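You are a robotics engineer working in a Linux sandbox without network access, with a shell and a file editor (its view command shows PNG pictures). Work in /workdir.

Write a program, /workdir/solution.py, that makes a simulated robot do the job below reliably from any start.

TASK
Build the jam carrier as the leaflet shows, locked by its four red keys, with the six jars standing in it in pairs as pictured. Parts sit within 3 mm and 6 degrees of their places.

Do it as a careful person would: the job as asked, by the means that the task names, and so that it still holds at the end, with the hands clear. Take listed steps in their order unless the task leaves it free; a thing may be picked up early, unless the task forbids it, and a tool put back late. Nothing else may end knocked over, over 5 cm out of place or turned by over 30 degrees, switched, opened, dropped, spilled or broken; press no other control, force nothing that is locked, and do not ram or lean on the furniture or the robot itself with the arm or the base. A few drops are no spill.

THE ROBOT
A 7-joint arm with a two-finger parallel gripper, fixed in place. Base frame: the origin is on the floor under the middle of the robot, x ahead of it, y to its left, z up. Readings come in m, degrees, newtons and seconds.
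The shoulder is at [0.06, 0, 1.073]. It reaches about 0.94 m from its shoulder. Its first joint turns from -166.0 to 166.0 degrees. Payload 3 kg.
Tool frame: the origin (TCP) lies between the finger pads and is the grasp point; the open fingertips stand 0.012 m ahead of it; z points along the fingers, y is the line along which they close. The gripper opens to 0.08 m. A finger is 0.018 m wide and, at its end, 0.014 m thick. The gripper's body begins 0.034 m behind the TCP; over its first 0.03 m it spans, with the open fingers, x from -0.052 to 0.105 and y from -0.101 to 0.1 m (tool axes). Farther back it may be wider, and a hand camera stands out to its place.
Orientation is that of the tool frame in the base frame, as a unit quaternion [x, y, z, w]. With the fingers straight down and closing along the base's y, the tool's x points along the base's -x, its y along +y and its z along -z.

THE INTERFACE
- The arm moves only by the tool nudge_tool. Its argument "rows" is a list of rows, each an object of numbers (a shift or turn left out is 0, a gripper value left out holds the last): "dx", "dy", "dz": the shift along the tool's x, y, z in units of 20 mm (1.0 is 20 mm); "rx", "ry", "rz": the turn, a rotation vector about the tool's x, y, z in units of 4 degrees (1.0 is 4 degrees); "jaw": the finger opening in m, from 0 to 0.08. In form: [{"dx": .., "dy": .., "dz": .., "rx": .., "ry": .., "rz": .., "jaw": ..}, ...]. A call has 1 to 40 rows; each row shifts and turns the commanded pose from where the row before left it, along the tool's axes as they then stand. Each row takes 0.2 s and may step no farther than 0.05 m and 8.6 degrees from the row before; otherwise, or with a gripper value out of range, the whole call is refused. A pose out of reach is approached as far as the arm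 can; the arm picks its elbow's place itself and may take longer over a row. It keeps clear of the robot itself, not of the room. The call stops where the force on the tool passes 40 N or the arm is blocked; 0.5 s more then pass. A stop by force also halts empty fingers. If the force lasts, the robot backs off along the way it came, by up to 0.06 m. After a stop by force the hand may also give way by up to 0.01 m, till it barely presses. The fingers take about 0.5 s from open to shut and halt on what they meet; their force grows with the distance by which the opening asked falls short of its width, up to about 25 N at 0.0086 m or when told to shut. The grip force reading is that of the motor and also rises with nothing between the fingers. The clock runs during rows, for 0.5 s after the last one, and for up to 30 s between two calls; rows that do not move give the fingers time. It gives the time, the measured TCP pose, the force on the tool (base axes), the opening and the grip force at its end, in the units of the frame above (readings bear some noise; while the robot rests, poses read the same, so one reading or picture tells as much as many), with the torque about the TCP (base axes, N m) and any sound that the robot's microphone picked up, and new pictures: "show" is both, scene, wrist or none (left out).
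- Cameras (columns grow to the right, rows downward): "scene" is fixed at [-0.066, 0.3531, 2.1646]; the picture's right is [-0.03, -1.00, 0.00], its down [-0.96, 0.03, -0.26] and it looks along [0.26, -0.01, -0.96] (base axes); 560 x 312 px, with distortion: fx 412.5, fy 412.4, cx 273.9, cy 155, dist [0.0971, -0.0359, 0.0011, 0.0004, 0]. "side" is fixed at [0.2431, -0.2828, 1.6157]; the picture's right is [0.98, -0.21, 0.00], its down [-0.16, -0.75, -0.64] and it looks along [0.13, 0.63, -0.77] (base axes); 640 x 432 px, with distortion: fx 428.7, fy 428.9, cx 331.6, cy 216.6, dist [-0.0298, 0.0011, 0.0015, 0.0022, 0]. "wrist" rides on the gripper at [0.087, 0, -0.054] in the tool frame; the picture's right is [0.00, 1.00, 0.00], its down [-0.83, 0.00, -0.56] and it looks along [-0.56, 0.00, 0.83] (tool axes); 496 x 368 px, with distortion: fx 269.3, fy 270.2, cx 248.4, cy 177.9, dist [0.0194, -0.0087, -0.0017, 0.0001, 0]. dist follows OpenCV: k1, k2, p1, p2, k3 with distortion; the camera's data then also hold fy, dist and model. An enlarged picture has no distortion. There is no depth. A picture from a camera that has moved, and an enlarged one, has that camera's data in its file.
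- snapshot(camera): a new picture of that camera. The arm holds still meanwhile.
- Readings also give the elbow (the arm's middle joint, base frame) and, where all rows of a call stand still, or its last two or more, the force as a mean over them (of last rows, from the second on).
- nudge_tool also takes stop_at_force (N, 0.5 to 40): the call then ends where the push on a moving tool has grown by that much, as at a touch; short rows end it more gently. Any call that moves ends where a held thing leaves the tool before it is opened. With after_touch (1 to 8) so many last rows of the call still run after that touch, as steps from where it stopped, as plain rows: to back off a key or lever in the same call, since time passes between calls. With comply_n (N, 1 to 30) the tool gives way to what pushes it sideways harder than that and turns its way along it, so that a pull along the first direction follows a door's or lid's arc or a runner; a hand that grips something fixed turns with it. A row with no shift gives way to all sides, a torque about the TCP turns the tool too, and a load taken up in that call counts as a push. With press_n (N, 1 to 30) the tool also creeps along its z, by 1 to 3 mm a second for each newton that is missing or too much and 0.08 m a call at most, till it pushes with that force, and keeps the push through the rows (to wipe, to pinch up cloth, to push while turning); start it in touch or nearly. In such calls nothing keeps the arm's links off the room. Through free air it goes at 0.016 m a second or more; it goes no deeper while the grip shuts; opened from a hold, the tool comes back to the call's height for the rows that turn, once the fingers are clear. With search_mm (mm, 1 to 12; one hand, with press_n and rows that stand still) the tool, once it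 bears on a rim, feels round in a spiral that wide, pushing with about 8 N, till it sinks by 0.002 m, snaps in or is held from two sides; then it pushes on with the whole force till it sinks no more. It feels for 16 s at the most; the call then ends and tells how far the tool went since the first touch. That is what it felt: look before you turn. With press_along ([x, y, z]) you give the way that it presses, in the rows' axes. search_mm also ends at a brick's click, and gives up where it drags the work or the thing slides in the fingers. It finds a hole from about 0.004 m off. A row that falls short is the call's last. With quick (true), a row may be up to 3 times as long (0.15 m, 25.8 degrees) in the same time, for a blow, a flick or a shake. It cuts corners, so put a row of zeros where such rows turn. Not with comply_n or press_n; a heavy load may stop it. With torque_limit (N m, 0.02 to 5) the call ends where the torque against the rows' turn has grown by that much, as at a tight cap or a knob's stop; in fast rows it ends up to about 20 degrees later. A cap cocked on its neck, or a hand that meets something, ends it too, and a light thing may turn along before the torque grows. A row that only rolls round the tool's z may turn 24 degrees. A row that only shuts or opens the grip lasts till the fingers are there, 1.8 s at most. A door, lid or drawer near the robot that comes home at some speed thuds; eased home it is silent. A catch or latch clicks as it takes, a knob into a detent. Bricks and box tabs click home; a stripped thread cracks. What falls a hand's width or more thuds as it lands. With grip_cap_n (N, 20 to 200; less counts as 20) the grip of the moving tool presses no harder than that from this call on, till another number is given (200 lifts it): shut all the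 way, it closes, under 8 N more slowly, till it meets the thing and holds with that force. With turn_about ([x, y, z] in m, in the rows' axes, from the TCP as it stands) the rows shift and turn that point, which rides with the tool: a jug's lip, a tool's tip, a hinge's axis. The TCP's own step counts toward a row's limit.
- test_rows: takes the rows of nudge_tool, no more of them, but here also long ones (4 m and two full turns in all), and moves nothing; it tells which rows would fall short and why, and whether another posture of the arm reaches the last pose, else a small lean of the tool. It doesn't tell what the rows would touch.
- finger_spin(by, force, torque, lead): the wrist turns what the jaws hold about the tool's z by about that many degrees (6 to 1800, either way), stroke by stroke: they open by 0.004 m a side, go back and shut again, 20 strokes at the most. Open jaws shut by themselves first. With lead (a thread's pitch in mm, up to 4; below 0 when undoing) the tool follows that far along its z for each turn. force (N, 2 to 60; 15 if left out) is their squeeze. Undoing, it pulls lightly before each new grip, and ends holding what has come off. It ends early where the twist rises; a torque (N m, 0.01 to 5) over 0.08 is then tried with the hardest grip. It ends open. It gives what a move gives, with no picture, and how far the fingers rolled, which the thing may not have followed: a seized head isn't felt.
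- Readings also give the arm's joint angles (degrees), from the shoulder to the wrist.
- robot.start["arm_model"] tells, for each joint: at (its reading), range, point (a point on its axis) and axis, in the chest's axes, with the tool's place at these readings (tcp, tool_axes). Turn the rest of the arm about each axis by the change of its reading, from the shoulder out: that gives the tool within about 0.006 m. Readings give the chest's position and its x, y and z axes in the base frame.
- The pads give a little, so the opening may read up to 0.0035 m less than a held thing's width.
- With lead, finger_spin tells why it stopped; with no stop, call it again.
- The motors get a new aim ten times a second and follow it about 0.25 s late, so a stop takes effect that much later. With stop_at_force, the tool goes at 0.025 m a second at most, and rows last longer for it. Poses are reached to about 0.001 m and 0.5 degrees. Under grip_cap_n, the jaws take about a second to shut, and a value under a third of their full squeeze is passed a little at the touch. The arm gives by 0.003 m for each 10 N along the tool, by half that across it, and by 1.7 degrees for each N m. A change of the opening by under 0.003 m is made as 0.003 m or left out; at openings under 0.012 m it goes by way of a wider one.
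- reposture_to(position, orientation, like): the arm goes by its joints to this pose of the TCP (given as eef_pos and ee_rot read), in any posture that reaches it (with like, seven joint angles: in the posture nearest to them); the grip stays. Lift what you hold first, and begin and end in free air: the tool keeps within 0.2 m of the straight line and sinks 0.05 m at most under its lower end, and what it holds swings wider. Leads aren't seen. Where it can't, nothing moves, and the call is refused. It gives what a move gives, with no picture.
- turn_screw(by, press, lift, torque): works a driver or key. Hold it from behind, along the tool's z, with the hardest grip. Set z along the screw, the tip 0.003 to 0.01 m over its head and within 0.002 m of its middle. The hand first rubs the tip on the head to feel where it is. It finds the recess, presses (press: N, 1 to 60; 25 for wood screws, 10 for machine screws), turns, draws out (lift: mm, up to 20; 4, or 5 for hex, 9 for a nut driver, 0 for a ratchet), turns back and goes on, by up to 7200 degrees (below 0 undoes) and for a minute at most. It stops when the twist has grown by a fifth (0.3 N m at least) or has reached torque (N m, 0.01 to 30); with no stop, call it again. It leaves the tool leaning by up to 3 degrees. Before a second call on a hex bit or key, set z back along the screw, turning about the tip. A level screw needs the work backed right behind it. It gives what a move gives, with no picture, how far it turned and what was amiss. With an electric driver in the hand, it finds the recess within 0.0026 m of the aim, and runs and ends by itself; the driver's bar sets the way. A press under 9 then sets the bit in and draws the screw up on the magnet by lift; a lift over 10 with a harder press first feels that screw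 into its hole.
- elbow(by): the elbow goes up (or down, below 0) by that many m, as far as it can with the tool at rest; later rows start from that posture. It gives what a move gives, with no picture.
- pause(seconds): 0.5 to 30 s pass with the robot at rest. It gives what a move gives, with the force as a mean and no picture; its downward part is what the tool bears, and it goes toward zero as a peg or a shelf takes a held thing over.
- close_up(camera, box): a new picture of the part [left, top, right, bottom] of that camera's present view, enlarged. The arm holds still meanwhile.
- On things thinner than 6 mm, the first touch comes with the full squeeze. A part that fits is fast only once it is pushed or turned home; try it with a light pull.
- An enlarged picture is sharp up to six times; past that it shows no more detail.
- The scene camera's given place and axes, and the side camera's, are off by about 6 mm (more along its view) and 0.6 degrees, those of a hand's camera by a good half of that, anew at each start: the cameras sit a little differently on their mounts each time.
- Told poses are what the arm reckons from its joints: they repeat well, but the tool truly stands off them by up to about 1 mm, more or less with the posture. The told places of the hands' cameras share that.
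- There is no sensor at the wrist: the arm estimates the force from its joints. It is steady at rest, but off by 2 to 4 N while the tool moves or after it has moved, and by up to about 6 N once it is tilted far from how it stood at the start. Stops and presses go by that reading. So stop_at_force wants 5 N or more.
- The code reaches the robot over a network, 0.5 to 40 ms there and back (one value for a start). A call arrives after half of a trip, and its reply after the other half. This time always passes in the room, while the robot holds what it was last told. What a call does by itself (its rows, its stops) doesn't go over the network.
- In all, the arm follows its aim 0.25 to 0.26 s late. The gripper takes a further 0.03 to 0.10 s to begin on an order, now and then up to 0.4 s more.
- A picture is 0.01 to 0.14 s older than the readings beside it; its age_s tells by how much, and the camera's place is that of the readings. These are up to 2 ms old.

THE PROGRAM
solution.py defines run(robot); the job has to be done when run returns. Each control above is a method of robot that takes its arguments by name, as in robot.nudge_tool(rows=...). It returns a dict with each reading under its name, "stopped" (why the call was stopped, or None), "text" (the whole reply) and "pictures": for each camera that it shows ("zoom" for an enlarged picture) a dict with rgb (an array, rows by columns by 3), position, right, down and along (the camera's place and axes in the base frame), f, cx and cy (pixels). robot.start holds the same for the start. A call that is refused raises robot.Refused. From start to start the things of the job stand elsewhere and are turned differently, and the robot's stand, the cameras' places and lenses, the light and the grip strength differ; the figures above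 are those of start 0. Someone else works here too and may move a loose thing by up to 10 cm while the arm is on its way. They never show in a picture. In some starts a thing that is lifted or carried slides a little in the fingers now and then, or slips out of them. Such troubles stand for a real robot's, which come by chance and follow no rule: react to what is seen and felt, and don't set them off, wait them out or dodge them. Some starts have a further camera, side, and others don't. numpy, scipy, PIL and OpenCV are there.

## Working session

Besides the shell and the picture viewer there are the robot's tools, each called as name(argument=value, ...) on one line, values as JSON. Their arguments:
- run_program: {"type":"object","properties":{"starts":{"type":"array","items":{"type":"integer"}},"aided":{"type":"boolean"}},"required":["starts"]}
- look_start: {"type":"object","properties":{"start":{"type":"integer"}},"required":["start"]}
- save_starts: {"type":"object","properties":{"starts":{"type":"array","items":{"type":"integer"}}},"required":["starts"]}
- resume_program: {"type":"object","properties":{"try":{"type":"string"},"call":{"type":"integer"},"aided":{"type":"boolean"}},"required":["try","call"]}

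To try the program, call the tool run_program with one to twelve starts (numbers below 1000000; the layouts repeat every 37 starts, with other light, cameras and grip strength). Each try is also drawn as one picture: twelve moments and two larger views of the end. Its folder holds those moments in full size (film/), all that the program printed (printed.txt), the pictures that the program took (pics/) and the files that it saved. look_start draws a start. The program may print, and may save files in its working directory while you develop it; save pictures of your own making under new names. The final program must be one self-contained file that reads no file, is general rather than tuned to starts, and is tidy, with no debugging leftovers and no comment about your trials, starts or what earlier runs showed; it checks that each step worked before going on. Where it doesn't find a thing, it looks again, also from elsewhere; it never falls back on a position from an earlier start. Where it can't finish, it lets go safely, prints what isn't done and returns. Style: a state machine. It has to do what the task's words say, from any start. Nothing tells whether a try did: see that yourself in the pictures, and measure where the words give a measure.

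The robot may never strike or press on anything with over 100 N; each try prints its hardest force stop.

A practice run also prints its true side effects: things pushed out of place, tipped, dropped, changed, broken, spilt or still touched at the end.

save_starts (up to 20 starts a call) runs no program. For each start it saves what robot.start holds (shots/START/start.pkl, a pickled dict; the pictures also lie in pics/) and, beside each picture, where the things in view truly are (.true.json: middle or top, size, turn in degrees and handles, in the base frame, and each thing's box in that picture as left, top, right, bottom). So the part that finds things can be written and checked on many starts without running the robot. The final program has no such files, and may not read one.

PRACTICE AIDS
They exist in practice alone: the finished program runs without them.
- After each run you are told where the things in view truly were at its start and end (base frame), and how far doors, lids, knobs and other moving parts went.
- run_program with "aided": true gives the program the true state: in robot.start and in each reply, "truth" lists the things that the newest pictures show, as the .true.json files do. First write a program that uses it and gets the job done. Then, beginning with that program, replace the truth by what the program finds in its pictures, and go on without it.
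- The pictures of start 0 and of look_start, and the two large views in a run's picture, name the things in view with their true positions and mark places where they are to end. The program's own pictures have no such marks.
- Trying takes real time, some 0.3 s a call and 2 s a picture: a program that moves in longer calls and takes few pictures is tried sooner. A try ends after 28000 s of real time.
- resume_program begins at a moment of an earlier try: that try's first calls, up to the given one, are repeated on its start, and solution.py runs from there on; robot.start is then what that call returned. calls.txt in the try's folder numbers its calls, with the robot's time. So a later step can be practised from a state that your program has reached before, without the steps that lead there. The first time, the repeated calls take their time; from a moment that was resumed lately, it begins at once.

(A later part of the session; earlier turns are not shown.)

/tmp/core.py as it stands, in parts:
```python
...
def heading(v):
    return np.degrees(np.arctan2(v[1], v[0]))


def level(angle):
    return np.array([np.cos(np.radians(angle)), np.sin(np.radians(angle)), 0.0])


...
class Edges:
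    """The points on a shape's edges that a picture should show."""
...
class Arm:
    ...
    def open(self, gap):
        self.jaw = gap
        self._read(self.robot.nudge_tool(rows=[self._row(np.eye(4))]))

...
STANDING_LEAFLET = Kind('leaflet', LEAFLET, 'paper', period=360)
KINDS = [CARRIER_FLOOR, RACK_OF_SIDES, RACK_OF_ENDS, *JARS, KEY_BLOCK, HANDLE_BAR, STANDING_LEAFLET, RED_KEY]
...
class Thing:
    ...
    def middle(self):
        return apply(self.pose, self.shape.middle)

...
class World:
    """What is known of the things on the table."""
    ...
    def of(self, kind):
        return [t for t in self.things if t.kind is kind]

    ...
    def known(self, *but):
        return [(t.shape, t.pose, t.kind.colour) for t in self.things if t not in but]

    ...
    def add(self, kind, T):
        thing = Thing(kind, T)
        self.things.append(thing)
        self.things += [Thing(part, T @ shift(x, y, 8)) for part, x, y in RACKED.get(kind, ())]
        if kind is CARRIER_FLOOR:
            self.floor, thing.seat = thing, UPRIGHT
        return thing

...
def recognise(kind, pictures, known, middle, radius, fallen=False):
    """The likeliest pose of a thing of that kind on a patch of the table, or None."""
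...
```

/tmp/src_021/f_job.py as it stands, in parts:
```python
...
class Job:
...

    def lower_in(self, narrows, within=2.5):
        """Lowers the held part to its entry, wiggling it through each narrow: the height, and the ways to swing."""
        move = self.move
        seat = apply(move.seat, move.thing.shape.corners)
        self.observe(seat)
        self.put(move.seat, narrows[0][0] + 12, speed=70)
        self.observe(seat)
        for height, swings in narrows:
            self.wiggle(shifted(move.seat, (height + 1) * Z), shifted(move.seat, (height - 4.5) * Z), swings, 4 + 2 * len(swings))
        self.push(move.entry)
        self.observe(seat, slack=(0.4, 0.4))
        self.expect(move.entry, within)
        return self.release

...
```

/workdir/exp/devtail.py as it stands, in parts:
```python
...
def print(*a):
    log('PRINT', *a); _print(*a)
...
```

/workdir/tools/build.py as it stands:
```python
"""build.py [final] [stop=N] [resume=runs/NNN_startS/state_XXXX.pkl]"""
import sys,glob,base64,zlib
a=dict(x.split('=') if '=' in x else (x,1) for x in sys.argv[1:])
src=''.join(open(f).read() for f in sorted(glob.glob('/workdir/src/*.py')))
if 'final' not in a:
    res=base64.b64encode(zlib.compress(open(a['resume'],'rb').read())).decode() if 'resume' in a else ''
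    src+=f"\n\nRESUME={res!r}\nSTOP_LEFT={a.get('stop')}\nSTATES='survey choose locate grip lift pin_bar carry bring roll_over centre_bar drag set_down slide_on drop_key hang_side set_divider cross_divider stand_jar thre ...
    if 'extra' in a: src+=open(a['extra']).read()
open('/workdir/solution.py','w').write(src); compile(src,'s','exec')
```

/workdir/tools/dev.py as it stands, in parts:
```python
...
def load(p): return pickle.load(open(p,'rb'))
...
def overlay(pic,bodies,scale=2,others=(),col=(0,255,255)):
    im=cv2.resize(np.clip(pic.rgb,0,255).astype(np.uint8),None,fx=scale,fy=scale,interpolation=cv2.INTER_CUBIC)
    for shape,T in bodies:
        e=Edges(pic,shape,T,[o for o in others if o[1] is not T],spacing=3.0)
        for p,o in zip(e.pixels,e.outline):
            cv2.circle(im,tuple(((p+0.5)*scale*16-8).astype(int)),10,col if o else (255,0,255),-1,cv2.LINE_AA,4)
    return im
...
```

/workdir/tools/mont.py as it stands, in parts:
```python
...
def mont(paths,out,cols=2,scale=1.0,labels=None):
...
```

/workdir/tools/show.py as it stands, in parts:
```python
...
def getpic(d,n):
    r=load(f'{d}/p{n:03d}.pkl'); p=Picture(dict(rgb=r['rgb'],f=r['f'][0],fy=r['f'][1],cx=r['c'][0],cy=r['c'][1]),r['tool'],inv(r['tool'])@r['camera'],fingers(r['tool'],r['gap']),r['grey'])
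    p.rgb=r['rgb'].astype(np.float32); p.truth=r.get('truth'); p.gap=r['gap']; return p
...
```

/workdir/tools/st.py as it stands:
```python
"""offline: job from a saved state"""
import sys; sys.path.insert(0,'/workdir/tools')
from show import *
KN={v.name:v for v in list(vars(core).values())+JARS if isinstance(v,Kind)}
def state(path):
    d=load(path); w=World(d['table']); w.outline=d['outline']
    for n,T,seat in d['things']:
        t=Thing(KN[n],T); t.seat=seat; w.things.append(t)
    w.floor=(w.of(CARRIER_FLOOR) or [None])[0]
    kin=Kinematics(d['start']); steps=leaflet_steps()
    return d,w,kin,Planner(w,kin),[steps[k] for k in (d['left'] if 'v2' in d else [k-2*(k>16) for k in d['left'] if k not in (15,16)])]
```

```bash
cd /workdir && cat > /tmp/t1.py <<'E'
import glob,pickle,numpy as np,sys
sys.path.insert(0,'tools')
for d in sorted(glob.glob('runs/01[89]_*')+glob.glob('runs/02*')):
    f=sorted(glob.glob(d+'/state_0*.pkl'))
    if not f: continue
    s=pickle.load(open(f[0],'rb'))
    print(d,'table %.1f'%s['table'],'mount',s['mount'][:3,3].round(1), 'shoulder z', round(s['start']['chest position'][2]*1000,1))
E
python /tmp/t1.py; cat /tmp/bench1.txt
```

```text
runs/018_start0 table 739.1 mount [ 82.8  -5.6 -52. ] shoulder z 1073.1
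runs/018_start11 table 739.6 mount [ 86.4   1.5 -54. ] shoulder z 1072.9
runs/018_start12 table 739.1 mount [ 87.1  -0.2 -53. ] shoulder z 1073.0
runs/018_start2 table 739.3 mount [ 82.   -3.7 -48.6] shoulder z 1073.0
runs/018_start3 table 739.7 mount [ 81.1  -0.8 -44.6] shoulder z 1073.0
runs/018_start5 table 740.3 mount [ 86.4  -2.1 -46.3] shoulder z 1072.7
runs/018_start8 table 740.1 mount [ 85.   -0.7 -52.8] shoulder z 1073.1
runs/019_start0 table 739.3 mount [ 82.8  -5.8 -51.9] shoulder z 1073.1
runs/019_start1 table 740.0 mount [ 89.3   1.4 -57.2] shoulder z 1073.0
runs/019_start12 table 739.2 mount [ 87.1  -0.  -53.1] shoulder z 1073.0
runs/019_start17 table 740.1 mount [ 92.   -1.8 -55.3] shoulder z 1072.9
runs/019_start4 table 740.1 mount [ 90.3   5.5 -50.5] shoulder z 1073.0
runs/019_start6 table 740.1 mount [ 85.6  -1.1 -50.9] shoulder z 1072.7
runs/019_start9 table 739.6 mount [ 88.1   0.  -58.3] shoulder z 1072.9
runs/021_start12 table 739.4 mount [ 87.1  -0.1 -53.1] shoulder z 1073.0
runs/021_start13 table 739.4 mount [ 84.6  -0.9 -53.2] shoulder z 1072.9
runs/021_start17 table 739.5 mount [ 92.   -1.8 -55.2] shoulder z 1072.9
runs/021_start19 table 740.2 mount [ 87.3  -2.7 -47.6] shoulder z 1072.9
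runs/021_start2 table 739.5 mount [ 82.   -3.8 -48.7] shoulder z 1073.0
runs/021_start4 table 739.2 mount [ 90.2   5.8 -50.5] shoulder z 1073.0
runs/021_start5 table 739.8 mount [ 86.4  -2.4 -46.3] shoulder z 1072.7
021_start17 [33, 34] R 200 off 99 -> 0.3 8.1s
021_start17 [35, 36] R 25 off 0 -> 0.2 8.5s
021_start17 [40, 41] R 200 off 54 -> 0.3 5.4s
021_start17 [42, 43] R 25 off 3 -> 0.1 6.3s
021_start17 [62] R 200 off 68 -> 1.2 4.6s
021_start17 [68, 69] R 200 off 68 -> 0.7 7.8s
```

```bash
cd /workdir && sed -i 's/def lower_in(self, narrows, within=2.5):/def lower_in(self, narrows):/; s/self.expect(move.entry, within)/self.expect(move.entry, 4)/' src/f_job.py && ls runs/007_start1 | head -40 | tr '\n' ' ' && cat tools/dev.py
```

```text
calls.txt er0.pkl er0.png er1.pkl er1.png film film.png fl0.pkl fl0.png fl1.pkl fl1.png fl2.pkl fl2.png fl3.pkl fl3.png key1a.pkl key1a.png key1b.pkl key1b.png key2a.pkl key2a.png key2b.pkl key2b.png log.txt pics printed.txt solution.py sr0.pkl sr0.png sr1.pkl sr1.png sv0.pkl sv0.png sv1.pkl sv1.png sv2.pkl sv2.png truth.pkl import glob,pickle,sys,os,time
import numpy as np
_src=''.join(open(f).read() for f in sorted(glob.glob('/workdir/src/*.py')))
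open('/tmp/core.py','w').write(_src)
sys.path.insert(0,'/tmp'); sys.path.insert(0,'/workdir/tools')
from core import *
import core
from mont import mont
np.set_printoptions(precision=2,suppress=True,linewidth=200)
STARTS=[1,2,3,4,5,6,8,11,13,16,17,19]
def load(p): return pickle.load(open(p,'rb'))
def campose(d):
    return pose(Rotation.from_matrix(np.c_[d['right'],d['down'],d['along']]).as_matrix(),np.array(d['position'])*1000)
def toolpose(d): return pose(d['R'],np.array(d['eef'])*1000)
def overlay(pic,bodies,scale=2,others=(),col=(0,255,255)):
    im=cv2.resize(np.clip(pic.rgb,0,255).astype(np.uint8),None,fx=scale,fy=scale,interpolation=cv2.INTER_CUBIC)
    for shape,T in bodies:
        e=Edges(pic,shape,T,[o for o in others if o[1] is not T],spacing=3.0)
        for p,o in zip(e.pixels,e.outline):
            cv2.circle(im,tuple(((p+0.5)*scale*16-8).astype(int)),10,col if o else (255,0,255),-1,cv2.LINE_AA,4)
    return im
def truthpose(t,z0):
    return shift(t['centre'][0]*1000,t['centre'][1]*1000,z0)@spin(Z,t['yaw'])
_a=np.radians(34.22); NOM=pose(np.array([[0,1,0],[-np.cos(_a),0,-np.sin(_a)],[-np.sin(_a),0,np.cos(_a)]]).T,(86.7,0,-53.8))
def mounts(): return load('/workdir/exp/mounts.pkl')
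def pic7(s,n):
    d=load(f'/workdir/runs/007_start{s}/{n}.pkl'); return Picture(d,toolpose(d),mounts()[s],fingers(toolpose(d),80),GREY[s])
def truth7(s,name,z0=740):
    return [truthpose(t,z0) for t in load(f'/workdir/runs/007_start{s}/truth.pkl') if t['name']==name]
def rectify(p,T,ur,vr,s=4,grid=10):
    u=np.arange(ur[0]*s,ur[1]*s)/s; v=np.arange(vr[1]*s,vr[0]*s,-1)/s
    P=apply(T,np.stack(np.broadcast_arrays(u[None,:],v[:,None],0.),-1))
    px=p.project(P); im=np.clip(sample(p.rgb,px)*p.shows(px,0)[...,None],0,255).astype(np.uint8).copy()
    if grid:
        for a in np.arange(np.ceil(ur[0]/grid)*grid,ur[1],grid):
            for b in np.arange(np.ceil(vr[0]/grid)*grid,vr[1],grid):
                cv2.circle(im,(int((a-ur[0])*s),int((vr[1]-b)*s)),2 if a%(5*grid)==0 and b%(5*grid)==0 else 0,(255,0,0) if a==0 or b==0 else (0,255,255),-1)
    return im
GREY={1:(-.05,.08),2:(.02,-.04),3:(.03,-.01),4:(0,.06),5:(-.01,.03),6:(-.02,.04),8:(-.06,.06),11:(-.02,0),13:(.01,-.04),16:(-.03,.03),17:(-.02,.03),19:(.05,-.02)}
def world7(s):
    """world from the offline recognition of runs/007"""
    w=load('/workdir/exp/W.pkl')[s]; world=World(740)
    for n,k in (('floor',CARRIER_FLOOR),('srack',RACK_OF_SIDES),('ends',RACK_OF_ENDS),('purple',JARS[0]),('yellow',JARS[1]),('red',JARS[2]),('block',KEY_BLOCK),('bar',HANDLE_BAR),('leaf',STANDING_LEAFLET),('key',RED_KEY)):
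        for T in w.get(n,[]): world.add(k,T)
    world.outline=ConvexHull(np.vstack([t.corners[:,:2] for t in world.things])).equations
    return world
COL={'floor':(230,200,120),'rack of the sides':(120,70,40),'rack of the ends':(170,110,60),'tomato jar':(220,40,40),'quince jar':(230,220,40),'damson jar':(150,60,200),'key block':(200,170,120),'bar':(255,140,30),'leaflet':(230,230,230),'key':(255,0,0)}
def plot(world,extra=()):
    a=heading(world.of(STANDING_LEAFLET)[0].pose[:3,3]-(60,0,0)); V=spin(Z,90-a)@shift(-60,0,0)
    im=np.full((350,500,3),60,np.uint8); k=0.4
    def px(P): P=apply(V,P); return np.c_[250+P[:,0]*k,350-(P[:,1]-150)*k].astype(np.int32)
    for r in (400,500,600,700,800): cv2.circle(im,(250,410),int(r*k),(100,100,100))
    for t in world.things:
        if t.kind.name in COL: cv2.fillPoly(im,[cv2.convexHull(px(t.corners)) if t.kind.name!='floor' else px(apply(t.pose,np.c_[FLOOR_OUTLINE,np.zeros(16)]))],COL[t.kind.name])
    for shape,T in extra: cv2.polylines(im,[cv2.convexHull(px(apply(T,shape.corners)))],True,(0,255,255))
    return im
```

```bash
cd /workdir && cat > tools/survtest.py <<'E'
"""survtest.py dirs: the survey's recognition on the recorded pictures against the recorded result"""
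import sys; sys.path.insert(0,'/workdir/tools')
from st import *
for d in sys.argv[1:]:
    s,w,kin,P,steps=state(sorted(glob.glob(d+'/state_0*.pkl'))[0])
    pics=[getpic(d,n) for n in range(1,9)]
    for p in pics: p.camera=p.tool@s['mount']; p.grey=s['grey']
    sc=s['cams']['scene']; eye,along=np.array(sc['position'])*1000,np.array(sc['along'])
    ahead=heading(eye+along*(740-eye[2])/along[2]-kin.shoulder); o=lambda r: np.r_[kin.shoulder[:2],w.table]+r*level(ahead)
    W=World(w.table); out=[]; t=time.time()
    for kind in KINDS:
        for k in range(kind.count):
            T=recognise(kind,pics,W.known(),*((o(870),300) if kind is STANDING_LEAFLET else (o(600),650)))
            if T is None: out.append(kind.name+' NONE'); continue
            th=W.add(kind,T); e=min(np.linalg.norm(th.middle-x.middle) for x in w.of(kind))
            if e>2.5: out.append(f'{kind.name} {e:.0f}')
    print(d,len(pics),'%.0fs'%(time.time()-t),out,flush=True)
E
OMP_NUM_THREADS=1 timeout 570 python tools/survtest.py runs/018_start{0,11,12,2,3,5,8} runs/019_start{1,17,4,6,9} runs/021_start{13,19}; cat /tmp/bench1.txt | tail -60
```

```text
runs/018_start0 8 14s ['key 3', 'key 3']
runs/018_start11 8 14s ['key 5']
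runs/018_start12 8 15s ['leaflet 5']
runs/018_start2 8 13s []
runs/018_start3 8 14s ['tomato jar 4', 'key 4']
runs/018_start5 8 18s ['key 20']
runs/018_start8 8 14s []
runs/019_start1 8 16s ['damson jar 8', 'leaflet 68', 'key 3', 'key 4', 'key 4']
runs/019_start17 8 17s []
runs/019_start4 8 14s []
runs/019_start6 8 16s ['key 3']
runs/019_start9 8 14s ['tomato jar 4', 'key 4']
runs/021_start13 8 13s ['key 5', 'key 4']
runs/021_start19 8 14s ['key 4']
021_start17 [33, 34] R 200 off 99 -> 0.3 8.1s
021_start17 [35, 36] R 25 off 0 -> 0.2 8.5s
021_start17 [40, 41] R 200 off 54 -> 0.3 5.4s
021_start17 [42, 43] R 25 off 3 -> 0.1 6.3s
021_start17 [62] R 200 off 68 -> 1.2 4.6s
021_start17 [68, 69] R 200 off 68 -> 0.7 7.8s
021_start17 [75, 76] R 200 off 68 -> 0.6 7.7s
021_start17 [82] R 200 off 68 -> 1.0 4.6s
021_start17 [83, 84] R 25 off 0 -> 1.3 4.5s
021_start12 [39, 40] R 200 off 92 -> 0.1 8.8s
021_start12 [41, 42] R 25 off 0 -> 0.3 9.3s
021_start12 [46, 47] R 200 off 37 -> 0.4 8.5s
021_start12 [53, 54] R 200 off 37 -> 0.8 8.5s
021_start12 [60, 61] R 200 off 37 -> 0.5 8.7s
021_start12 [67, 68] R 200 off 37 -> 1.0 9.0s
021_start12 [74, 75] R 200 off 37 -> 1.3 8.5s
021_start12 [81, 82] R 200 off 37 -> 113.9 8.4s
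021_start12 [83, 84] R 25 off 0 -> 0.5 9.3s
021_start2 [50, 51, 52] R 200 off 79 -> 1.5 11.8s
021_start2 [53, 54] R 25 off 1 -> 1.7 9.2s
021_start2 [55, 56] R 200 off 2 -> 1.4 9.0s
021_start2 [57, 58] R 25 off 1 -> 1.6 9.4s
021_start2 [59, 60] R 200 off 3 -> 2.0 8.9s
021_start2 [61, 62] R 25 off 2 -> 1.7 9.0s
021_start2 [63, 64] R 200 off 2 -> 1.4 8.3s
021_start2 [70, 71] R 200 off 2 -> 1.3 8.4s
021_start2 [72, 73] R 25 off 1 -> 1.6 9.2s
021_start2 [74, 75] R 200 off 1 -> 1.5 8.4s
021_start2 [81, 82] R 200 off 1 -> 1.5 8.5s
021_start2 [88, 89] R 200 off 1 -> 1.3 8.7s
021_start2 [90, 91] R 25 off 1 -> 1.2 9.2s
021_start13 [37, 38] R 200 off 141 -> 1.8 7.8s
021_start13 [39, 40] R 25 off 0 -> 28.8 1.9s
021_start19 [31, 32, 33] R 200 off 75 -> 1.0 12.2s
021_start19 [39, 40] R 25 off 7 -> 1.0 9.3s
```

```bash
cd /workdir && ls shots/1 shots/1/pics; python - <<'E'
import json
t=json.load(open('/workdir/shots/1/pics/000_scene.true.json'))
for x in (t if isinstance(t,list) else t.get('things',t)): print(x)
E
tail -25 /tmp/bench1.txt
```

```text
shots/1:
pics
start.pkl

shots/1/pics:
000_scene.json
000_scene.png
000_scene.true.json
000_side.json
000_side.png
000_side.true.json
000_wrist.json
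000_wrist.png
000_wrist.true.json
{'name': 'carrier floor', 'centre': [0.364, 0.428, 0.752], 'size': [0.254, 0.136, 0.024], 'yaw': -38.0, 'tilt': 0, 'foot_top_z': [0.74, 0.764], 'box': [213, 134, 271, 173]}
{'name': 'carrier end', 'centre': [0.329, 0.677, 0.827], 'size': [0.156, 0.01, 0.159], 'yaw': -42.0, 'tilt': 0, 'foot_top_z': [0.748, 0.907], 'box': [195, 92, 232, 113]}
{'name': 'carrier side', 'centre': [0.13, 0.69, 0.771], 'size': [0.226, 0.008, 0.046], 'yaw': -46.0, 'tilt': 0, 'foot_top_z': [0.748, 0.794], 'box': [146, 107, 197, 131]}
{'name': 'short divider', 'centre': [0.023, 0.685, 0.766], 'size': [0.118, 0.004, 0.036], 'yaw': -46.0, 'tilt': 0, 'foot_top_z': [0.748, 0.784], 'box': [135, 122, 164, 135]}
{'name': 'carrier end', 'centre': [0.362, 0.715, 0.827], 'size': [0.156, 0.01, 0.159], 'yaw': -42.0, 'tilt': 0, 'foot_top_z': [0.748, 0.907], 'box': [199, 81, 235, 103]}
{'name': 'carrier side', 'centre': [0.159, 0.717, 0.771], 'size': [0.226, 0.008, 0.046], 'yaw': -46.0, 'tilt': 0, 'foot_top_z': [0.748, 0.794], 'box': [150, 99, 201, 123]}
{'name': 'short divider', 'centre': [0.122, 0.583, 0.766], 'size': [0.118, 0.004, 0.036], 'yaw': -46.0, 'tilt': 0, 'foot_top_z': [0.748, 0.784], 'box': [164, 135, 192, 148]}
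{'name': 'long divider', 'centre': [0.102, 0.662, 0.769], 'size': [0.178, 0.004, 0.042], 'yaw': -46.0, 'tilt': 0, 'foot_top_z': [0.748, 0.79], 'box': [147, 118, 188, 136]}
{'name': 'handle bar', 'centre': [0.653, 0.524, 0.748], 'size': [0.254, 0.02, 0.016], 'yaw': -51.0, 'tilt': 0, 'foot_top_z': [0.74, 0.756], 'box': [268, 98, 318, 126]}
{'name': 'wooden key', 'centre': [0.504, 0.215, 0.763], 'size': [0.016, 0.016, 0.038], 'yaw': -50.0, 'tilt': 0, 'foot_top_z': [0.744, 0.782]}
{'name': 'wooden key', 'centre': [0.614, 0.234, 0.759], 'size': [0.016, 0.016, 0.038], 'yaw': -150.0, 'tilt': 0, 'foot_top_z': [0.74, 0.778]}
{'name': 'wooden key', 'centre': [0.569, 0.139, 0.763], 'size': [0.016, 0.016, 0.038], 'yaw': -50.0, 'tilt': 0, 'foot_top_z': [0.744, 0.782]}
{'name': 'wooden key', 'centre': [0.602, 0.101, 0.763], 'size': [0.016, 0.016, 0.038], 'yaw': -50.0, 'tilt': 0, 'foot_top_z': [0.744, 0.782]}
{'name': 'damson jam jar', 'centre': [0.843, 0.406, 0.777], 'size': [0.052, 0.052, 0.074], 'yaw': 149.0, 'tilt': 0, 'foot_top_z': [0.74, 0.814], 'box': [335, 109, 350, 124]}
{'name': 'damson jam jar', 'centre': [0.562, 0.478, 0.777], 'size': [0.052, 0.052, 0.074], 'yaw': -145.0, 'tilt': 0, 'foot_top_z': [0.74, 0.814], 'box': [272, 119, 284, 133]}
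{'name': 'quince jam jar', 'centre': [0.762, 0.252, 0.777], 'size': [0.052, 0.052, 0.074], 'yaw': -162.0, 'tilt': 0, 'foot_top_z': [0.74, 0.814], 'box': [333, 149, 348, 161]}
021_start12 [46, 47] R 200 off 37 -> 0.4 8.5s
021_start12 [53, 54] R 200 off 37 -> 0.8 8.5s
021_start12 [60, 61] R 200 off 37 -> 0.5 8.7s
021_start12 [67, 68] R 200 off 37 -> 1.0 9.0s
021_start12 [74, 75] R 200 off 37 -> 1.3 8.5s
021_start12 [81, 82] R 200 off 37 -> 113.9 8.4s
021_start12 [83, 84] R 25 off 0 -> 0.5 9.3s
021_start2 [50, 51, 52] R 200 off 79 -> 1.5 11.8s
021_start2 [53, 54] R 25 off 1 -> 1.7 9.2s
021_start2 [55, 56] R 200 off 2 -> 1.4 9.0s
021_start2 [57, 58] R 25 off 1 -> 1.6 9.4s
021_start2 [59, 60] R 200 off 3 -> 2.0 8.9s
021_start2 [61, 62] R 25 off 2 -> 1.7 9.0s
021_start2 [63, 64] R 200 off 2 -> 1.4 8.3s
021_start2 [70, 71] R 200 off 2 -> 1.3 8.4s
021_start2 [72, 73] R 25 off 1 -> 1.6 9.2s
021_start2 [74, 75] R 200 off 1 -> 1.5 8.4s
021_start2 [81, 82] R 200 off 1 -> 1.5 8.5s
021_start2 [88, 89] R 200 off 1 -> 1.3 8.7s
021_start2 [90, 91] R 25 off 1 -> 1.2 9.2s
021_start13 [37, 38] R 200 off 141 -> 1.8 7.8s
021_start13 [39, 40] R 25 off 0 -> 28.8 1.9s
021_start19 [31, 32, 33] R 200 off 75 -> 1.0 12.2s
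021_start19 [39, 40] R 25 off 7 -> 1.0 9.3s
021_start19 [67, 68, 69] R 200 off 7 -> 0.8 11.4s
```

```bash
cd /workdir && cat > /tmp/t2.py <<'E'
import sys; sys.path.insert(0,'/workdir/tools')
from st import *
ims=[]
for d,what in (('runs/019_start1','leaflet'),('runs/018_start5','key')):
    s,w,kin,P,steps=state(sorted(glob.glob(d+'/state_0*.pkl'))[0])
    pics=[getpic(d,n) for n in range(1,9)]
    for p in pics: p.camera=p.tool@s['mount']; p.grey=s['grey']
    sc=s['cams']['scene']; eye,along=np.array(sc['position'])*1000,np.array(sc['along'])
    ahead=heading(eye+along*(740-eye[2])/along[2]-kin.shoulder); o=lambda r: np.r_[kin.shoulder[:2],w.table]+r*level(ahead)
    W=World(w.table)
    for kind in KINDS:
        for k in range(kind.count):
            T=recognise(kind,pics,W.known(),*((o(870),300) if kind is STANDING_LEAFLET else (o(600),650)))
            th=W.add(kind,T)
    k=KN[what]
    print([ (t.middle.round(),t.stance) for t in W.of(k)],[(t.middle.round(),t.stance) for t in w.of(k)])
    for p in pics[1:4]:
        im=overlay(p,[(t.shape,t.pose) for t in W.of(k)],1.4)
        for t in w.of(k):
            for q in Edges(p,t.shape,t.pose).pixels: cv2.circle(im,tuple((q*1.4).astype(int)),1,(255,255,0),-1)
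        ims.append(im[::-1,::-1].copy())
mont(ims,'/workdir/pics/m.png',3)
E
OMP_NUM_THREADS=1 python /tmp/t2.py; tail -22 /tmp/bench1.txt
```

```text
[(array([745., 698., 870.]), 0)] [(array([689., 736., 872.]), 0)]
[(array([496., 305., 759.]), 0), (array([391., 266., 759.]), 0), (array([556., 263., 759.]), 0), (array([565.,  87., 760.]), 0)] [(array([496., 306., 760.]), 0), (array([390., 267., 759.]), 0), (array([557., 264., 759.]), 0), (array([576., 101., 750.]), 2)]
021_start2 [50, 51, 52] R 200 off 79 -> 1.5 11.8s
021_start2 [53, 54] R 25 off 1 -> 1.7 9.2s
021_start2 [55, 56] R 200 off 2 -> 1.4 9.0s
021_start2 [57, 58] R 25 off 1 -> 1.6 9.4s
021_start2 [59, 60] R 200 off 3 -> 2.0 8.9s
021_start2 [61, 62] R 25 off 2 -> 1.7 9.0s
021_start2 [63, 64] R 200 off 2 -> 1.4 8.3s
021_start2 [70, 71] R 200 off 2 -> 1.3 8.4s
021_start2 [72, 73] R 25 off 1 -> 1.6 9.2s
021_start2 [74, 75] R 200 off 1 -> 1.5 8.4s
021_start2 [81, 82] R 200 off 1 -> 1.5 8.5s
021_start2 [88, 89] R 200 off 1 -> 1.3 8.7s
021_start2 [90, 91] R 25 off 1 -> 1.2 9.2s
021_start13 [37, 38] R 200 off 141 -> 1.8 7.8s
021_start13 [39, 40] R 25 off 0 -> 28.8 1.9s
021_start19 [31, 32, 33] R 200 off 75 -> 1.0 12.2s
021_start19 [39, 40] R 25 off 7 -> 1.0 9.3s
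021_start19 [67, 68, 69] R 200 off 7 -> 0.8 11.4s
021_start19 [75, 76] R 25 off 8 -> 1.4 8.8s
021_start19 [77, 78, 79] R 200 off 8 -> 1.2 11.8s
021_start19 [85, 86] R 25 off 9 -> 1.3 9.2s
021_start19 [87, 88, 89] R 200 off 9 -> 1.1 12.6s
```

View /workdir/pics/m.png

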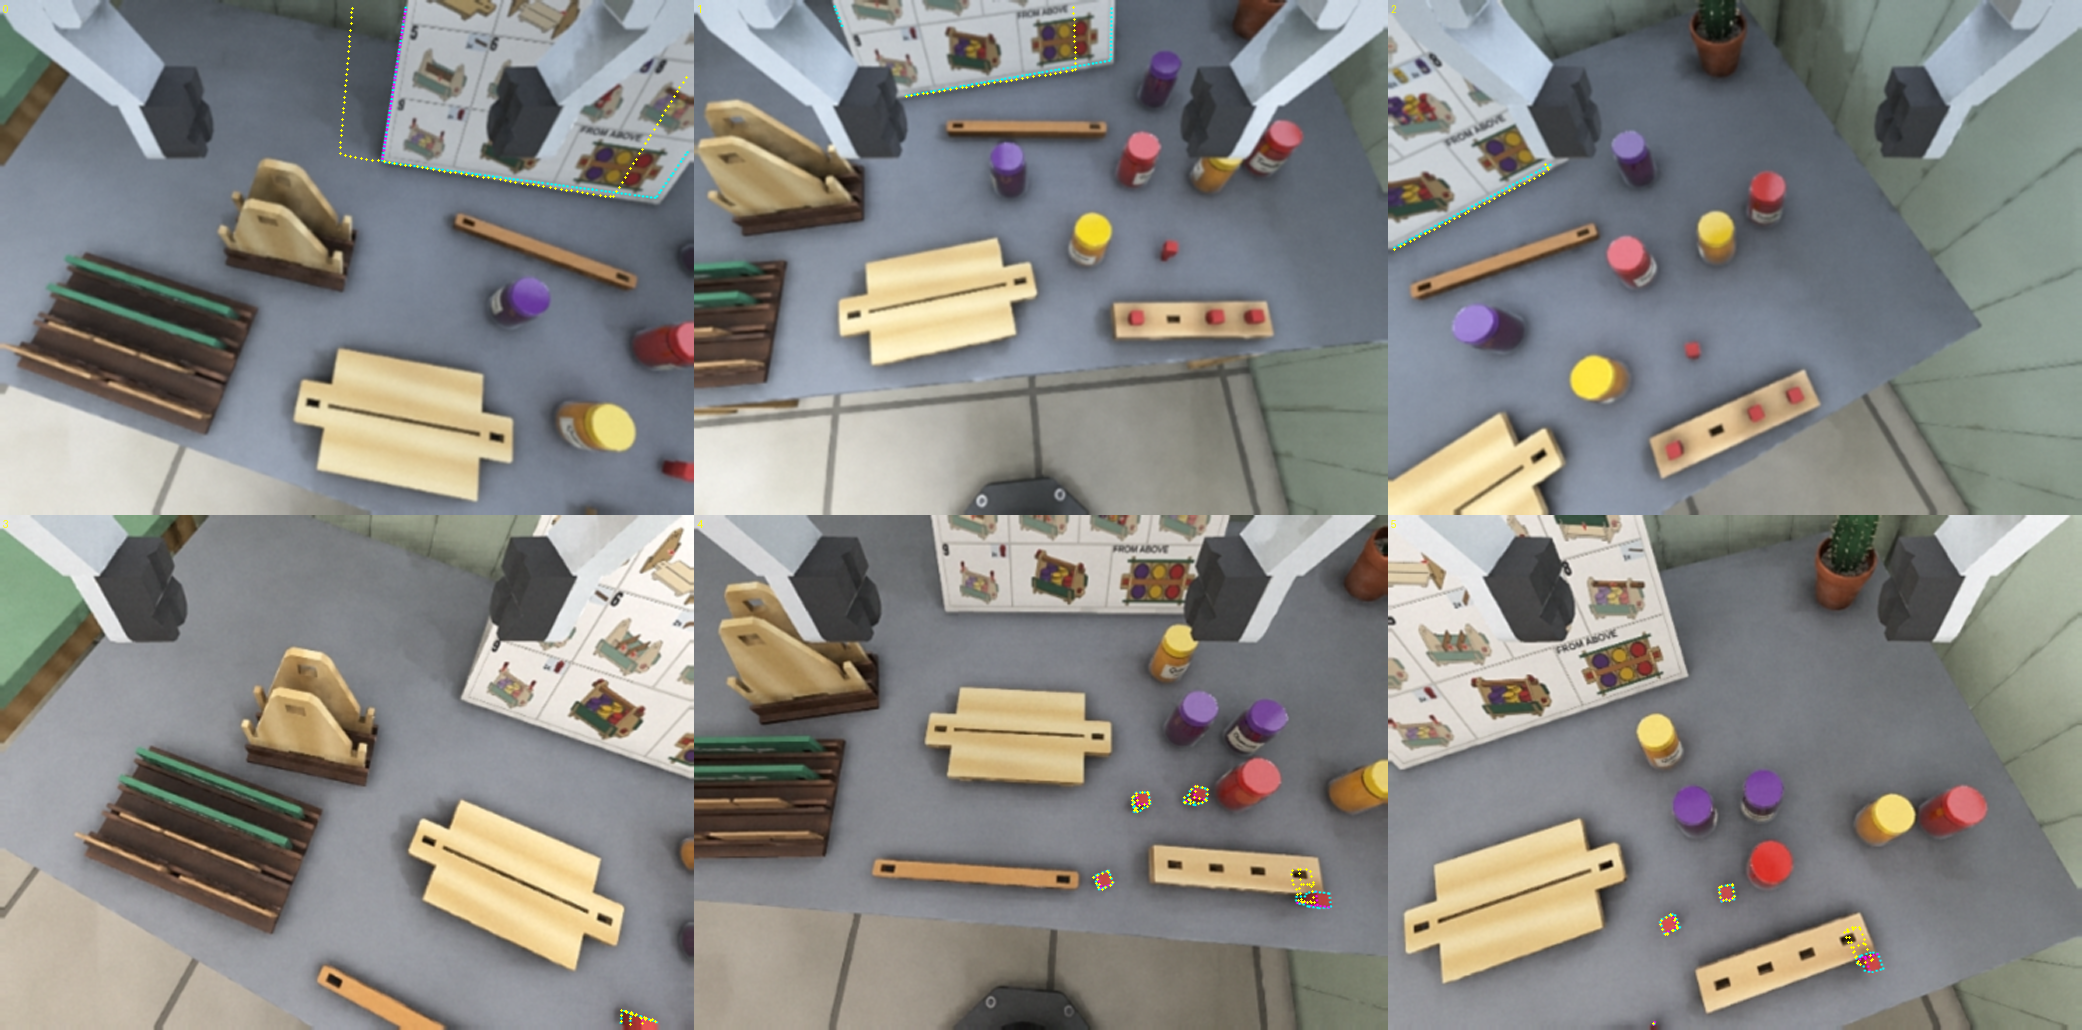

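```bash
cd /workdir && sleep 120; tail -22 /tmp/bench1.txt; sed -i 's/^DROP = .*/DROP = dict(key=0.35, jar=0.3, bar=0.6)/' exp/x_drop.py && python tools/build.py extra=exp/x_drop.py && python -c "import runpy; runpy.run_path('solution.py')" && rm -rf /tmp/src_022 && cp -r src /tmp/src_022; pgrep -af bench
```

```text
021_start13 [37, 38] R 200 off 141 -> 1.8 7.8s
021_start13 [39, 40] R 25 off 0 -> 28.8 1.9s
021_start19 [31, 32, 33] R 200 off 75 -> 1.0 12.2s
021_start19 [39, 40] R 25 off 7 -> 1.0 9.3s
021_start19 [67, 68, 69] R 200 off 7 -> 0.8 11.4s
021_start19 [75, 76] R 25 off 8 -> 1.4 8.8s
021_start19 [77, 78, 79] R 200 off 8 -> 1.2 11.8s
021_start19 [85, 86] R 25 off 9 -> 1.3 9.2s
021_start19 [87, 88, 89] R 200 off 9 -> 1.1 12.6s
021_start19 [90, 91] R 25 off 6 -> 1.1 9.5s
021_start19 [92, 93, 94] R 200 off 6 -> 1.0 11.4s
021_start19 [100, 101] R 25 off 8 -> 1.5 9.5s
021_start19 [102, 103, 104] R 200 off 8 -> 1.0 12.7s
021_start19 [110, 111] R 25 off 9 -> 1.3 9.4s
021_start19 [112, 113, 114] R 200 off 9 -> 0.8 12.0s
021_start19 [115, 116] R 25 off 6 -> 1.1 9.7s
021_start19 [117, 118, 119] R 200 off 6 -> 1.2 12.5s
021_start19 [125, 126] R 25 off 8 -> 1.2 9.2s
021_start19 [127, 128, 129] R 200 off 8 -> 1.1 11.7s
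021_start19 [135, 136] R 25 off 5 -> 1.5 9.2s
021_start4 [182, 183] R 200 off 41 -> 1.7 10.7s
021_start4 [184, 185] R 25 off 1 -> 1.9 9.1s
```

run_program(starts=[3,7,8,10,11,14,15])

```text
start 3: the program ran to its end; ended at 1017 s after 792 calls; force stops 0; side effects: none; picture: runs/022_start3/film.png
truly, at the start (base frame, m): carrier floor middle [0.624, -0.004, 0.752], turned 155.0 degrees; carrier end middle [0.736, 0.245, 0.827], turned -90.0 degrees; carrier side middle [0.517, 0.258, 0.771], turned -91.0 degrees; short divider middle [0.438, 0.331, 0.766], turned -91.0 degrees; carrier end middle [0.786, 0.246, 0.827], turned -90.0 degrees; carrier side middle [0.557, 0.258, 0.771], turned -91.0 degrees; short divider middle [0.435, 0.189, 0.766], turned -91.0 degrees; long divider middle [0.477, 0.259, 0.769], turned -91.0 degrees; handle bar middle [0.417, -0.08, 0.748], turned -92.0 degrees; wooden key middle [0.44, -0.275, 0.763], turned -90.0 degrees; wooden key middle [0.54, -0.197, 0.759], turned 30.0 degrees; wooden key middle [0.486, -0.487, 0.759], turned -126.0 degrees; wooden key middle [0.534, -0.575, 0.759], turned -164.0 degrees; damson jam jar middle [0.73, -0.345, 0.777], turned 177.0 degrees; damson jam jar middle [0.507, -0.255, 0.777], turned 169.0 degrees; quince jam jar middle [0.557, -0.497, 0.777], turned -127.0 degrees
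truly, at the end (base frame, m): carrier floor middle [0.685, -0.06, 0.752], turned 106.0 degrees; carrier end middle [0.658, 0.032, 0.819], turned -164.0 degrees; carrier side middle [0.746, -0.042, 0.787], turned -74.0 degrees; short divider middle [0.676, -0.03, 0.782], turned -164.0 degrees; carrier end middle [0.711, -0.152, 0.819], turned 16.0 degrees; carrier side middle [0.623, -0.078, 0.787], turned 106.0 degrees; short divider middle [0.693, -0.089, 0.782], turned -164.0 degrees; long divider middle [0.685, -0.06, 0.779], turned -74.0 degrees; handle bar middle [0.685, -0.06, 0.875], turned 106.0 degrees; wooden key middle [0.715, -0.165, 0.882], turned 106.0 degrees; wooden key middle [0.655, 0.045, 0.882], turned -74.0 degrees; wooden key middle [0.654, 0.045, 0.763], turned 106.0 degrees; wooden key middle [0.715, -0.165, 0.763], turned -74.0 degrees; damson jam jar middle [0.698, 0.008, 0.801], turned 81.0 degrees; damson jam jar middle [0.636, -0.009, 0.801], turned -44.0 degrees; quince jam jar middle [0.716, -0.051, 0.801], turned 161.0 degrees
steps left 0 troubles 3

start 7: the program ran to its end; ended at 533 s after 385 calls; force stops 2, the hardest at 61 N; side effects: none; picture: runs/022_start7/film.png
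truly, at the start (base frame, m): carrier floor middle [0.298, 0.382, 0.752], turned 152.0 degrees; carrier end middle [0.179, 0.654, 0.827], turned -33.0 degrees; carrier side middle [0.052, 0.597, 0.771], turned -50.0 degrees; short divider middle [-0.055, 0.599, 0.766], turned -50.0 degrees; carrier end middle [0.206, 0.696, 0.827], turned -33.0 degrees; carrier side middle [0.083, 0.623, 0.771], turned -50.0 degrees; short divider middle [0.037, 0.491, 0.766], turned -50.0 degrees; long divider middle [0.022, 0.571, 0.769], turned -50.0 degrees; handle bar middle [0.175, 0.313, 0.748], turned -47.0 degrees; wooden key middle [0.368, 0.128, 0.759], turned -105.0 degrees; wooden key middle [0.368, 0.207, 0.759], turned 94.0 degrees; wooden key middle [0.449, 0.005, 0.759], turned -124.0 degrees; wooden key middle [0.56, -0.026, 0.759], turned -142.0 degrees; damson jam jar middle [0.625, 0.218, 0.777], turned 132.0 degrees; damson jam jar middle [0.471, 0.231, 0.777], turned 94.0 degrees; quince jam jar middle [0.58, 0.068, 0.777], turned 63.0 degrees
truly, at the end (base frame, m): carrier floor middle [0.403, 0.347, 0.752], turned 124.0 degrees; carrier end middle [0.456, 0.268, 0.82], turned 34.0 degrees; carrier side middle [0.35, 0.311, 0.787], turned -56.0 degrees; short divider middle [-0.022, 0.557, 0.766], turned -50.0 degrees; carrier end middle [0.351, 0.424, 0.82], turned -146.0 degrees; carrier side middle [0.456, 0.382, 0.787], turned -56.0 degrees; short divider middle [0.068, 0.45, 0.766], turned -50.0 degrees; long divider middle [0.023, 0.539, 0.767], turned -50.0 degrees; handle bar middle [0.188, 0.296, 0.748], turned -47.0 degrees; wooden key middle [0.368, 0.128, 0.759], turned -105.0 degrees; wooden key middle [0.342, 0.438, 0.763], turned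 -56.0 degrees; wooden key middle [0.463, 0.256, 0.763], turned 124.0 degrees; wooden key middle [0.56, -0.026, 0.759], turned -142.0 degrees; damson jam jar middle [0.625, 0.218, 0.777], turned 132.0 degrees; damson jam jar middle [0.749, 0.291, 0.777], turned 109.0 degrees; quince jam jar middle [0.58, 0.068, 0.777], turned 63.0 degrees
Stopped because there is no place to put the long divider down. Not done: long divider, short divider, short divider, quince jar, quince jar, damson jar, damson jar, tomato jar, tomato jar, key, key, bar
steps left 11 troubles 11

start 8: the program ran to its end; ended at 787 s after 325 calls; force stops 0; side effects: jc key on the floor; picture: runs/022_start8/film.png
truly, at the start (base frame, m): carrier floor middle [0.457, 0.449, 0.752], turned -139.0 degrees; carrier end middle [0.329, 0.621, 0.827], turned -19.0 degrees; carrier side middle [0.154, 0.579, 0.771], turned -46.0 degrees; short divider middle [0.048, 0.575, 0.766], turned -46.0 degrees; carrier end middle [0.345, 0.668, 0.827], turned -19.0 degrees; carrier side middle [0.183, 0.607, 0.771], turned -46.0 degrees; short divider middle [0.146, 0.472, 0.766], turned -46.0 degrees; long divider middle [0.126, 0.551, 0.769], turned -46.0 degrees; handle bar middle [0.493, 0.328, 0.748], turned 46.0 degrees; wooden key middle [0.401, 0.178, 0.759], turned 12.0 degrees; wooden key middle [0.552, 0.162, 0.759], turned 177.0 degrees; wooden key middle [0.508, 0.04, 0.759], turned -150.0 degrees; wooden key middle [0.636, -0.086, 0.759], turned 95.0 degrees; damson jam jar middle [0.702, 0.181, 0.777], turned -127.0 degrees; damson jam jar middle [0.527, 0.235, 0.777], turned 16.0 degrees; quince jam jar middle [0.732, -0.007, 0.777], turned -133.0 degrees
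truly, at the end (base frame, m): carrier floor middle [0.401, 0.404, 0.752], turned -108.0 degrees; carrier end middle [0.371, 0.313, 0.819], turned 162.0 degrees; carrier side middle [0.154, 0.579, 0.771], turned -46.0 degrees; short divider middle [0.048, 0.575, 0.766], turned -46.0 degrees; carrier end middle [0.431, 0.495, 0.819], turned -18.0 degrees; carrier side middle [0.183, 0.607, 0.771], turned -46.0 degrees; short divider middle [0.146, 0.472, 0.766], turned -46.0 degrees; long divider middle [0.126, 0.551, 0.769], turned -46.0 degrees; handle bar middle [0.725, 0.34, 0.748], turned 120.0 degrees; wooden key middle [0.401, 0.178, 0.759], turned 12.0 degrees; wooden key middle [0.552, 0.162, 0.759], turned 177.0 degrees; wooden key middle [-0.264, -0.422, 0.02], turned -51.0 degrees; wooden key middle [0.636, -0.086, 0.759], turned 95.0 degrees; damson jam jar middle [0.702, 0.181, 0.777], turned -127.0 degrees; damson jam jar middle [0.527, 0.235, 0.777], turned 16.0 degrees; quince jam jar middle [0.732, -0.007, 0.777], turned -133.0 degrees
Stopped because the key is not to be found. Not done: key, key, side, side, long divider, short divider, short divider, quince jar, quince jar, damson jar, damson jar, tomato jar, tomato jar, key, key, bar
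steps left 15 troubles 11

start 10: the program ran to its end; ended at 1430 s after 828 calls; force stops 0; side effects: none; picture: runs/022_start10/film.png
truly, at the start (base frame, m): carrier floor middle [0.44, 0.517, 0.752], turned 78.0 degrees; carrier end middle [0.261, 0.709, 0.827], turned -54.0 degrees; carrier side middle [0.112, 0.642, 0.771], turned -46.0 degrees; short divider middle [0.005, 0.637, 0.766], turned -46.0 degrees; carrier end middle [0.301, 0.738, 0.827], turned -54.0 degrees; carrier side middle [0.141, 0.67, 0.771], turned -46.0 degrees; short divider middle [0.104, 0.535, 0.766], turned -46.0 degrees; long divider middle [0.083, 0.614, 0.769], turned -46.0 degrees; handle bar middle [0.271, 0.388, 0.748], turned -36.0 degrees; wooden key middle [0.575, 0.297, 0.759], turned -164.0 degrees; wooden key middle [0.448, 0.222, 0.763], turned -47.0 degrees; wooden key middle [0.643, 0.219, 0.759], turned -107.0 degrees; wooden key middle [0.637, 0.145, 0.759], turned 73.0 degrees; damson jam jar middle [0.723, 0.44, 0.777], turned 134.0 degrees; damson jam jar middle [0.528, 0.343, 0.777], turned 43.0 degrees; quince jam jar middle [0.75, 0.151, 0.777], turned 87.0 degrees
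truly, at the end (base frame, m): carrier floor middle [0.499, 0.497, 0.752], turned 157.0 degrees; carrier end middle [0.588, 0.46, 0.82], turned 67.0 degrees; carrier side middle [0.475, 0.438, 0.787], turned -23.0 degrees; short divider middle [0.528, 0.486, 0.782], turned 68.0 degrees; carrier end middle [0.413, 0.534, 0.82], turned -113.0 degrees; carrier side middle [0.524, 0.556, 0.787], turned 157.0 degrees; short divider middle [0.472, 0.51, 0.782], turned 69.0 degrees; long divider middle [0.5, 0.498, 0.779], turned 157.0 degrees; handle bar middle [0.271, 0.388, 0.748], turned -36.0 degrees; wooden key middle [0.653, 0.434, 0.748], turned -137.0 degrees; wooden key middle [0.448, 0.222, 0.763], turned -47.0 degrees; wooden key middle [0.399, 0.539, 0.763], turned 158.0 degrees; wooden key middle [0.599, 0.455, 0.763], turned 157.0 degrees; damson jam jar middle [0.568, 0.501, 0.801], turned -22.0 degrees; damson jam jar middle [0.545, 0.444, 0.801], turned 14.0 degrees; quince jam jar middle [0.488, 0.468, 0.801], turned 178.0 degrees
Stopped because no way is found to bring the tomato jar to its place. Not done: tomato jar, key, key, bar
steps left 3 troubles 13

start 11: the program ran to its end; ended at 381 s after 228 calls; force stops 0; side effects: none; picture: runs/022_start11/film.png
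truly, at the start (base frame, m): carrier floor middle [0.284, 0.464, 0.752], turned -142.0 degrees; carrier end middle [0.197, 0.742, 0.827], turned -29.0 degrees; carrier side middle [0.015, 0.605, 0.771], turned -45.0 degrees; short divider middle [-0.092, 0.598, 0.766], turned -45.0 degrees; carrier end middle [0.221, 0.786, 0.827], turned -29.0 degrees; carrier side middle [0.043, 0.634, 0.771], turned -45.0 degrees; short divider middle [0.01, 0.498, 0.766], turned -45.0 degrees; long divider middle [-0.013, 0.577, 0.769], turned -45.0 degrees; handle bar middle [0.199, 0.306, 0.748], turned -47.0 degrees; wooden key middle [0.347, 0.159, 0.759], turned -76.0 degrees; wooden key middle [0.382, 0.121, 0.759], turned 110.0 degrees; wooden key middle [0.448, 0.196, 0.748], turned 68.0 degrees; wooden key middle [0.475, 0.104, 0.763], turned -46.0 degrees; damson jam jar middle [0.602, 0.341, 0.777], turned 0.0 degrees; damson jam jar middle [0.419, 0.28, 0.777], turned -50.0 degrees; quince jam jar middle [0.58, 0.096, 0.777], turned -68.0 degrees
truly, at the end (base frame, m): carrier floor middle [0.825, 0.083, 0.752], turned 121.0 degrees; carrier end middle [0.776, 0.165, 0.819], turned 30.0 degrees; carrier side middle [0.015, 0.605, 0.771], turned -45.0 degrees; short divider middle [-0.092, 0.598, 0.766], turned -45.0 degrees; carrier end middle [0.221, 0.786, 0.827], turned -29.0 degrees; carrier side middle [0.043, 0.634, 0.771], turned -45.0 degrees; short divider middle [0.01, 0.498, 0.766], turned -45.0 degrees; long divider middle [-0.013, 0.577, 0.769], turned -45.0 degrees; handle bar middle [0.199, 0.306, 0.748], turned -47.0 degrees; wooden key middle [0.347, 0.159, 0.759], turned -76.0 degrees; wooden key middle [0.382, 0.121, 0.759], turned 110.0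 degrees; wooden key middle [0.448, 0.196, 0.748], turned 68.0 degrees; wooden key middle [0.475, 0.104, 0.763], turned -46.0 degrees; damson jam jar middle [0.602, 0.341, 0.777], turned 0.0 degrees; damson jam jar middle [0.475, 0.29, 0.777], turned -159.0 degrees; quince jam jar middle [0.58, 0.096, 0.777], turned -68.0 degrees
Stopped because the floor is not to be found. Not done: end, end, key, key, side, side, long divider, short divider, short divider, quince jar, quince jar, damson jar, damson jar, tomato jar, tomato jar, key, key, bar
steps left 17 troubles 8

start 14: the program ran to its end; ended at 1313 s after 863 calls; force stops 0; side effects: none; picture: runs/022_start14/film.png
truly, at the start (base frame, m): carrier floor middle [0.356, 0.459, 0.752], turned -81.0 degrees; carrier end middle [0.205, 0.706, 0.827], turned -35.0 degrees; carrier side middle [0.07, 0.592, 0.771], turned -51.0 degrees; short divider middle [-0.037, 0.597, 0.766], turned -51.0 degrees; carrier end middle [0.234, 0.747, 0.827], turned -35.0 degrees; carrier side middle [0.101, 0.618, 0.771], turned -51.0 degrees; short divider middle [0.053, 0.487, 0.766], turned -51.0 degrees; long divider middle [0.039, 0.567, 0.769], turned -51.0 degrees; handle bar middle [0.254, 0.293, 0.748], turned -47.0 degrees; wooden key middle [0.391, 0.087, 0.759], turned -174.0 degrees; wooden key middle [0.435, 0.114, 0.763], turned -46.0 degrees; wooden key middle [0.492, 0.2, 0.759], turned 76.0 degrees; wooden key middle [0.56, 0.003, 0.759], turned -57.0 degrees; damson jam jar middle [0.553, 0.265, 0.777], turned -68.0 degrees; damson jam jar middle [0.446, 0.245, 0.777], turned -35.0 degrees; quince jam jar middle [0.683, 0.157, 0.777], turned -67.0 degrees
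truly, at the end (base frame, m): carrier floor middle [0.4, 0.48, 0.752], turned -30.0 degrees; carrier end middle [0.483, 0.432, 0.819], turned 60.0 degrees; carrier side middle [0.368, 0.425, 0.787], turned -30.0 degrees; short divider middle [0.426, 0.465, 0.782], turned -121.0 degrees; carrier end middle [0.319, 0.528, 0.82], turned -121.0 degrees; carrier side middle [0.433, 0.536, 0.787], turned 150.0 degrees; short divider middle [0.374, 0.496, 0.782], turned -120.0 degrees; long divider middle [0.4, 0.481, 0.779], turned -31.0 degrees; handle bar middle [0.4, 0.481, 0.876], turned -30.0 degrees; wooden key middle [0.386, 0.457, 0.846], turned 22.0 degrees; wooden key middle [0.495, 0.425, 0.882], turned 150.0 degrees; wooden key middle [0.306, 0.536, 0.763], turned -30.0 degrees; wooden key middle [0.494, 0.425, 0.763], turned -30.0 degrees; damson jam jar middle [0.438, 0.422, 0.801], turned 15.0 degrees; damson jam jar middle [0.469, 0.477, 0.801], turned -53.0 degrees; quince jam jar middle [0.383, 0.453, 0.801], turned 152.0 degrees
Stopped because no way is found to bring the key to its place. Not done: key
steps left 1 troubles 11

start 15: the program ran to its end; ended at 732 s after 382 calls; force stops 0; side effects: none; picture: runs/022_start15/film.png
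truly, at the start (base frame, m): carrier floor middle [0.483, 0.459, 0.752], turned 108.0 degrees; carrier end middle [0.337, 0.737, 0.827], turned -45.0 degrees; carrier side middle [0.241, 0.647, 0.771], turned -46.0 degrees; short divider middle [0.135, 0.641, 0.766], turned -46.0 degrees; carrier end middle [0.372, 0.772, 0.827], turned -45.0 degrees; carrier side middle [0.27, 0.675, 0.771], turned -46.0 degrees; short divider middle [0.234, 0.54, 0.766], turned -46.0 degrees; long divider middle [0.213, 0.619, 0.769], turned -46.0 degrees; handle bar middle [0.354, 0.344, 0.748], turned 146.0 degrees; wooden key middle [0.468, 0.233, 0.759], turned -105.0 degrees; wooden key middle [0.597, 0.095, 0.759], turned -132.0 degrees; wooden key middle [0.721, 0.016, 0.759], turned -116.0 degrees; wooden key middle [0.765, 0.049, 0.759], turned -64.0 degrees; damson jam jar middle [0.791, 0.395, 0.777], turned -132.0 degrees; damson jam jar middle [0.64, 0.237, 0.777], turned -60.0 degrees; quince jam jar middle [0.784, 0.237, 0.777], turned 157.0 degrees
truly, at the end (base frame, m): carrier floor middle [0.579, 0.502, 0.752], turned 138.0 degrees; carrier end middle [0.649, 0.439, 0.819], turned -132.0 degrees; carrier side middle [0.536, 0.455, 0.787], turned -42.0 degrees; short divider middle [0.135, 0.642, 0.766], turned -46.0 degrees; carrier end middle [0.508, 0.566, 0.819], turned -132.0 degrees; carrier side middle [0.263, 0.651, 0.766], turned -45.0 degrees; short divider middle [0.234, 0.54, 0.766], turned -46.0 degrees; long divider middle [0.213, 0.619, 0.769], turned -46.0 degrees; handle bar middle [0.354, 0.344, 0.748], turned 146.0 degrees; wooden key middle [0.659, 0.429, 0.763], turned 138.0 degrees; wooden key middle [0.493, 0.381, 0.748], turned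 -95.0 degrees; wooden key middle [0.498, 0.575, 0.763], turned 139.0 degrees; wooden key middle [0.765, 0.049, 0.759], turned -64.0 degrees; damson jam jar middle [0.791, 0.395, 0.777], turned -132.0 degrees; damson jam jar middle [0.64, 0.237, 0.777], turned -60.0 degrees; quince jam jar middle [0.784, 0.237, 0.777], turned 157.0 degrees
Stopped because no way is found to bring the side to its place. Not done: side, long divider, short divider, short divider, quince jar, quince jar, damson jar, damson jar, tomato jar, tomato jar, key, key, bar
steps left 12 troubles 9
```

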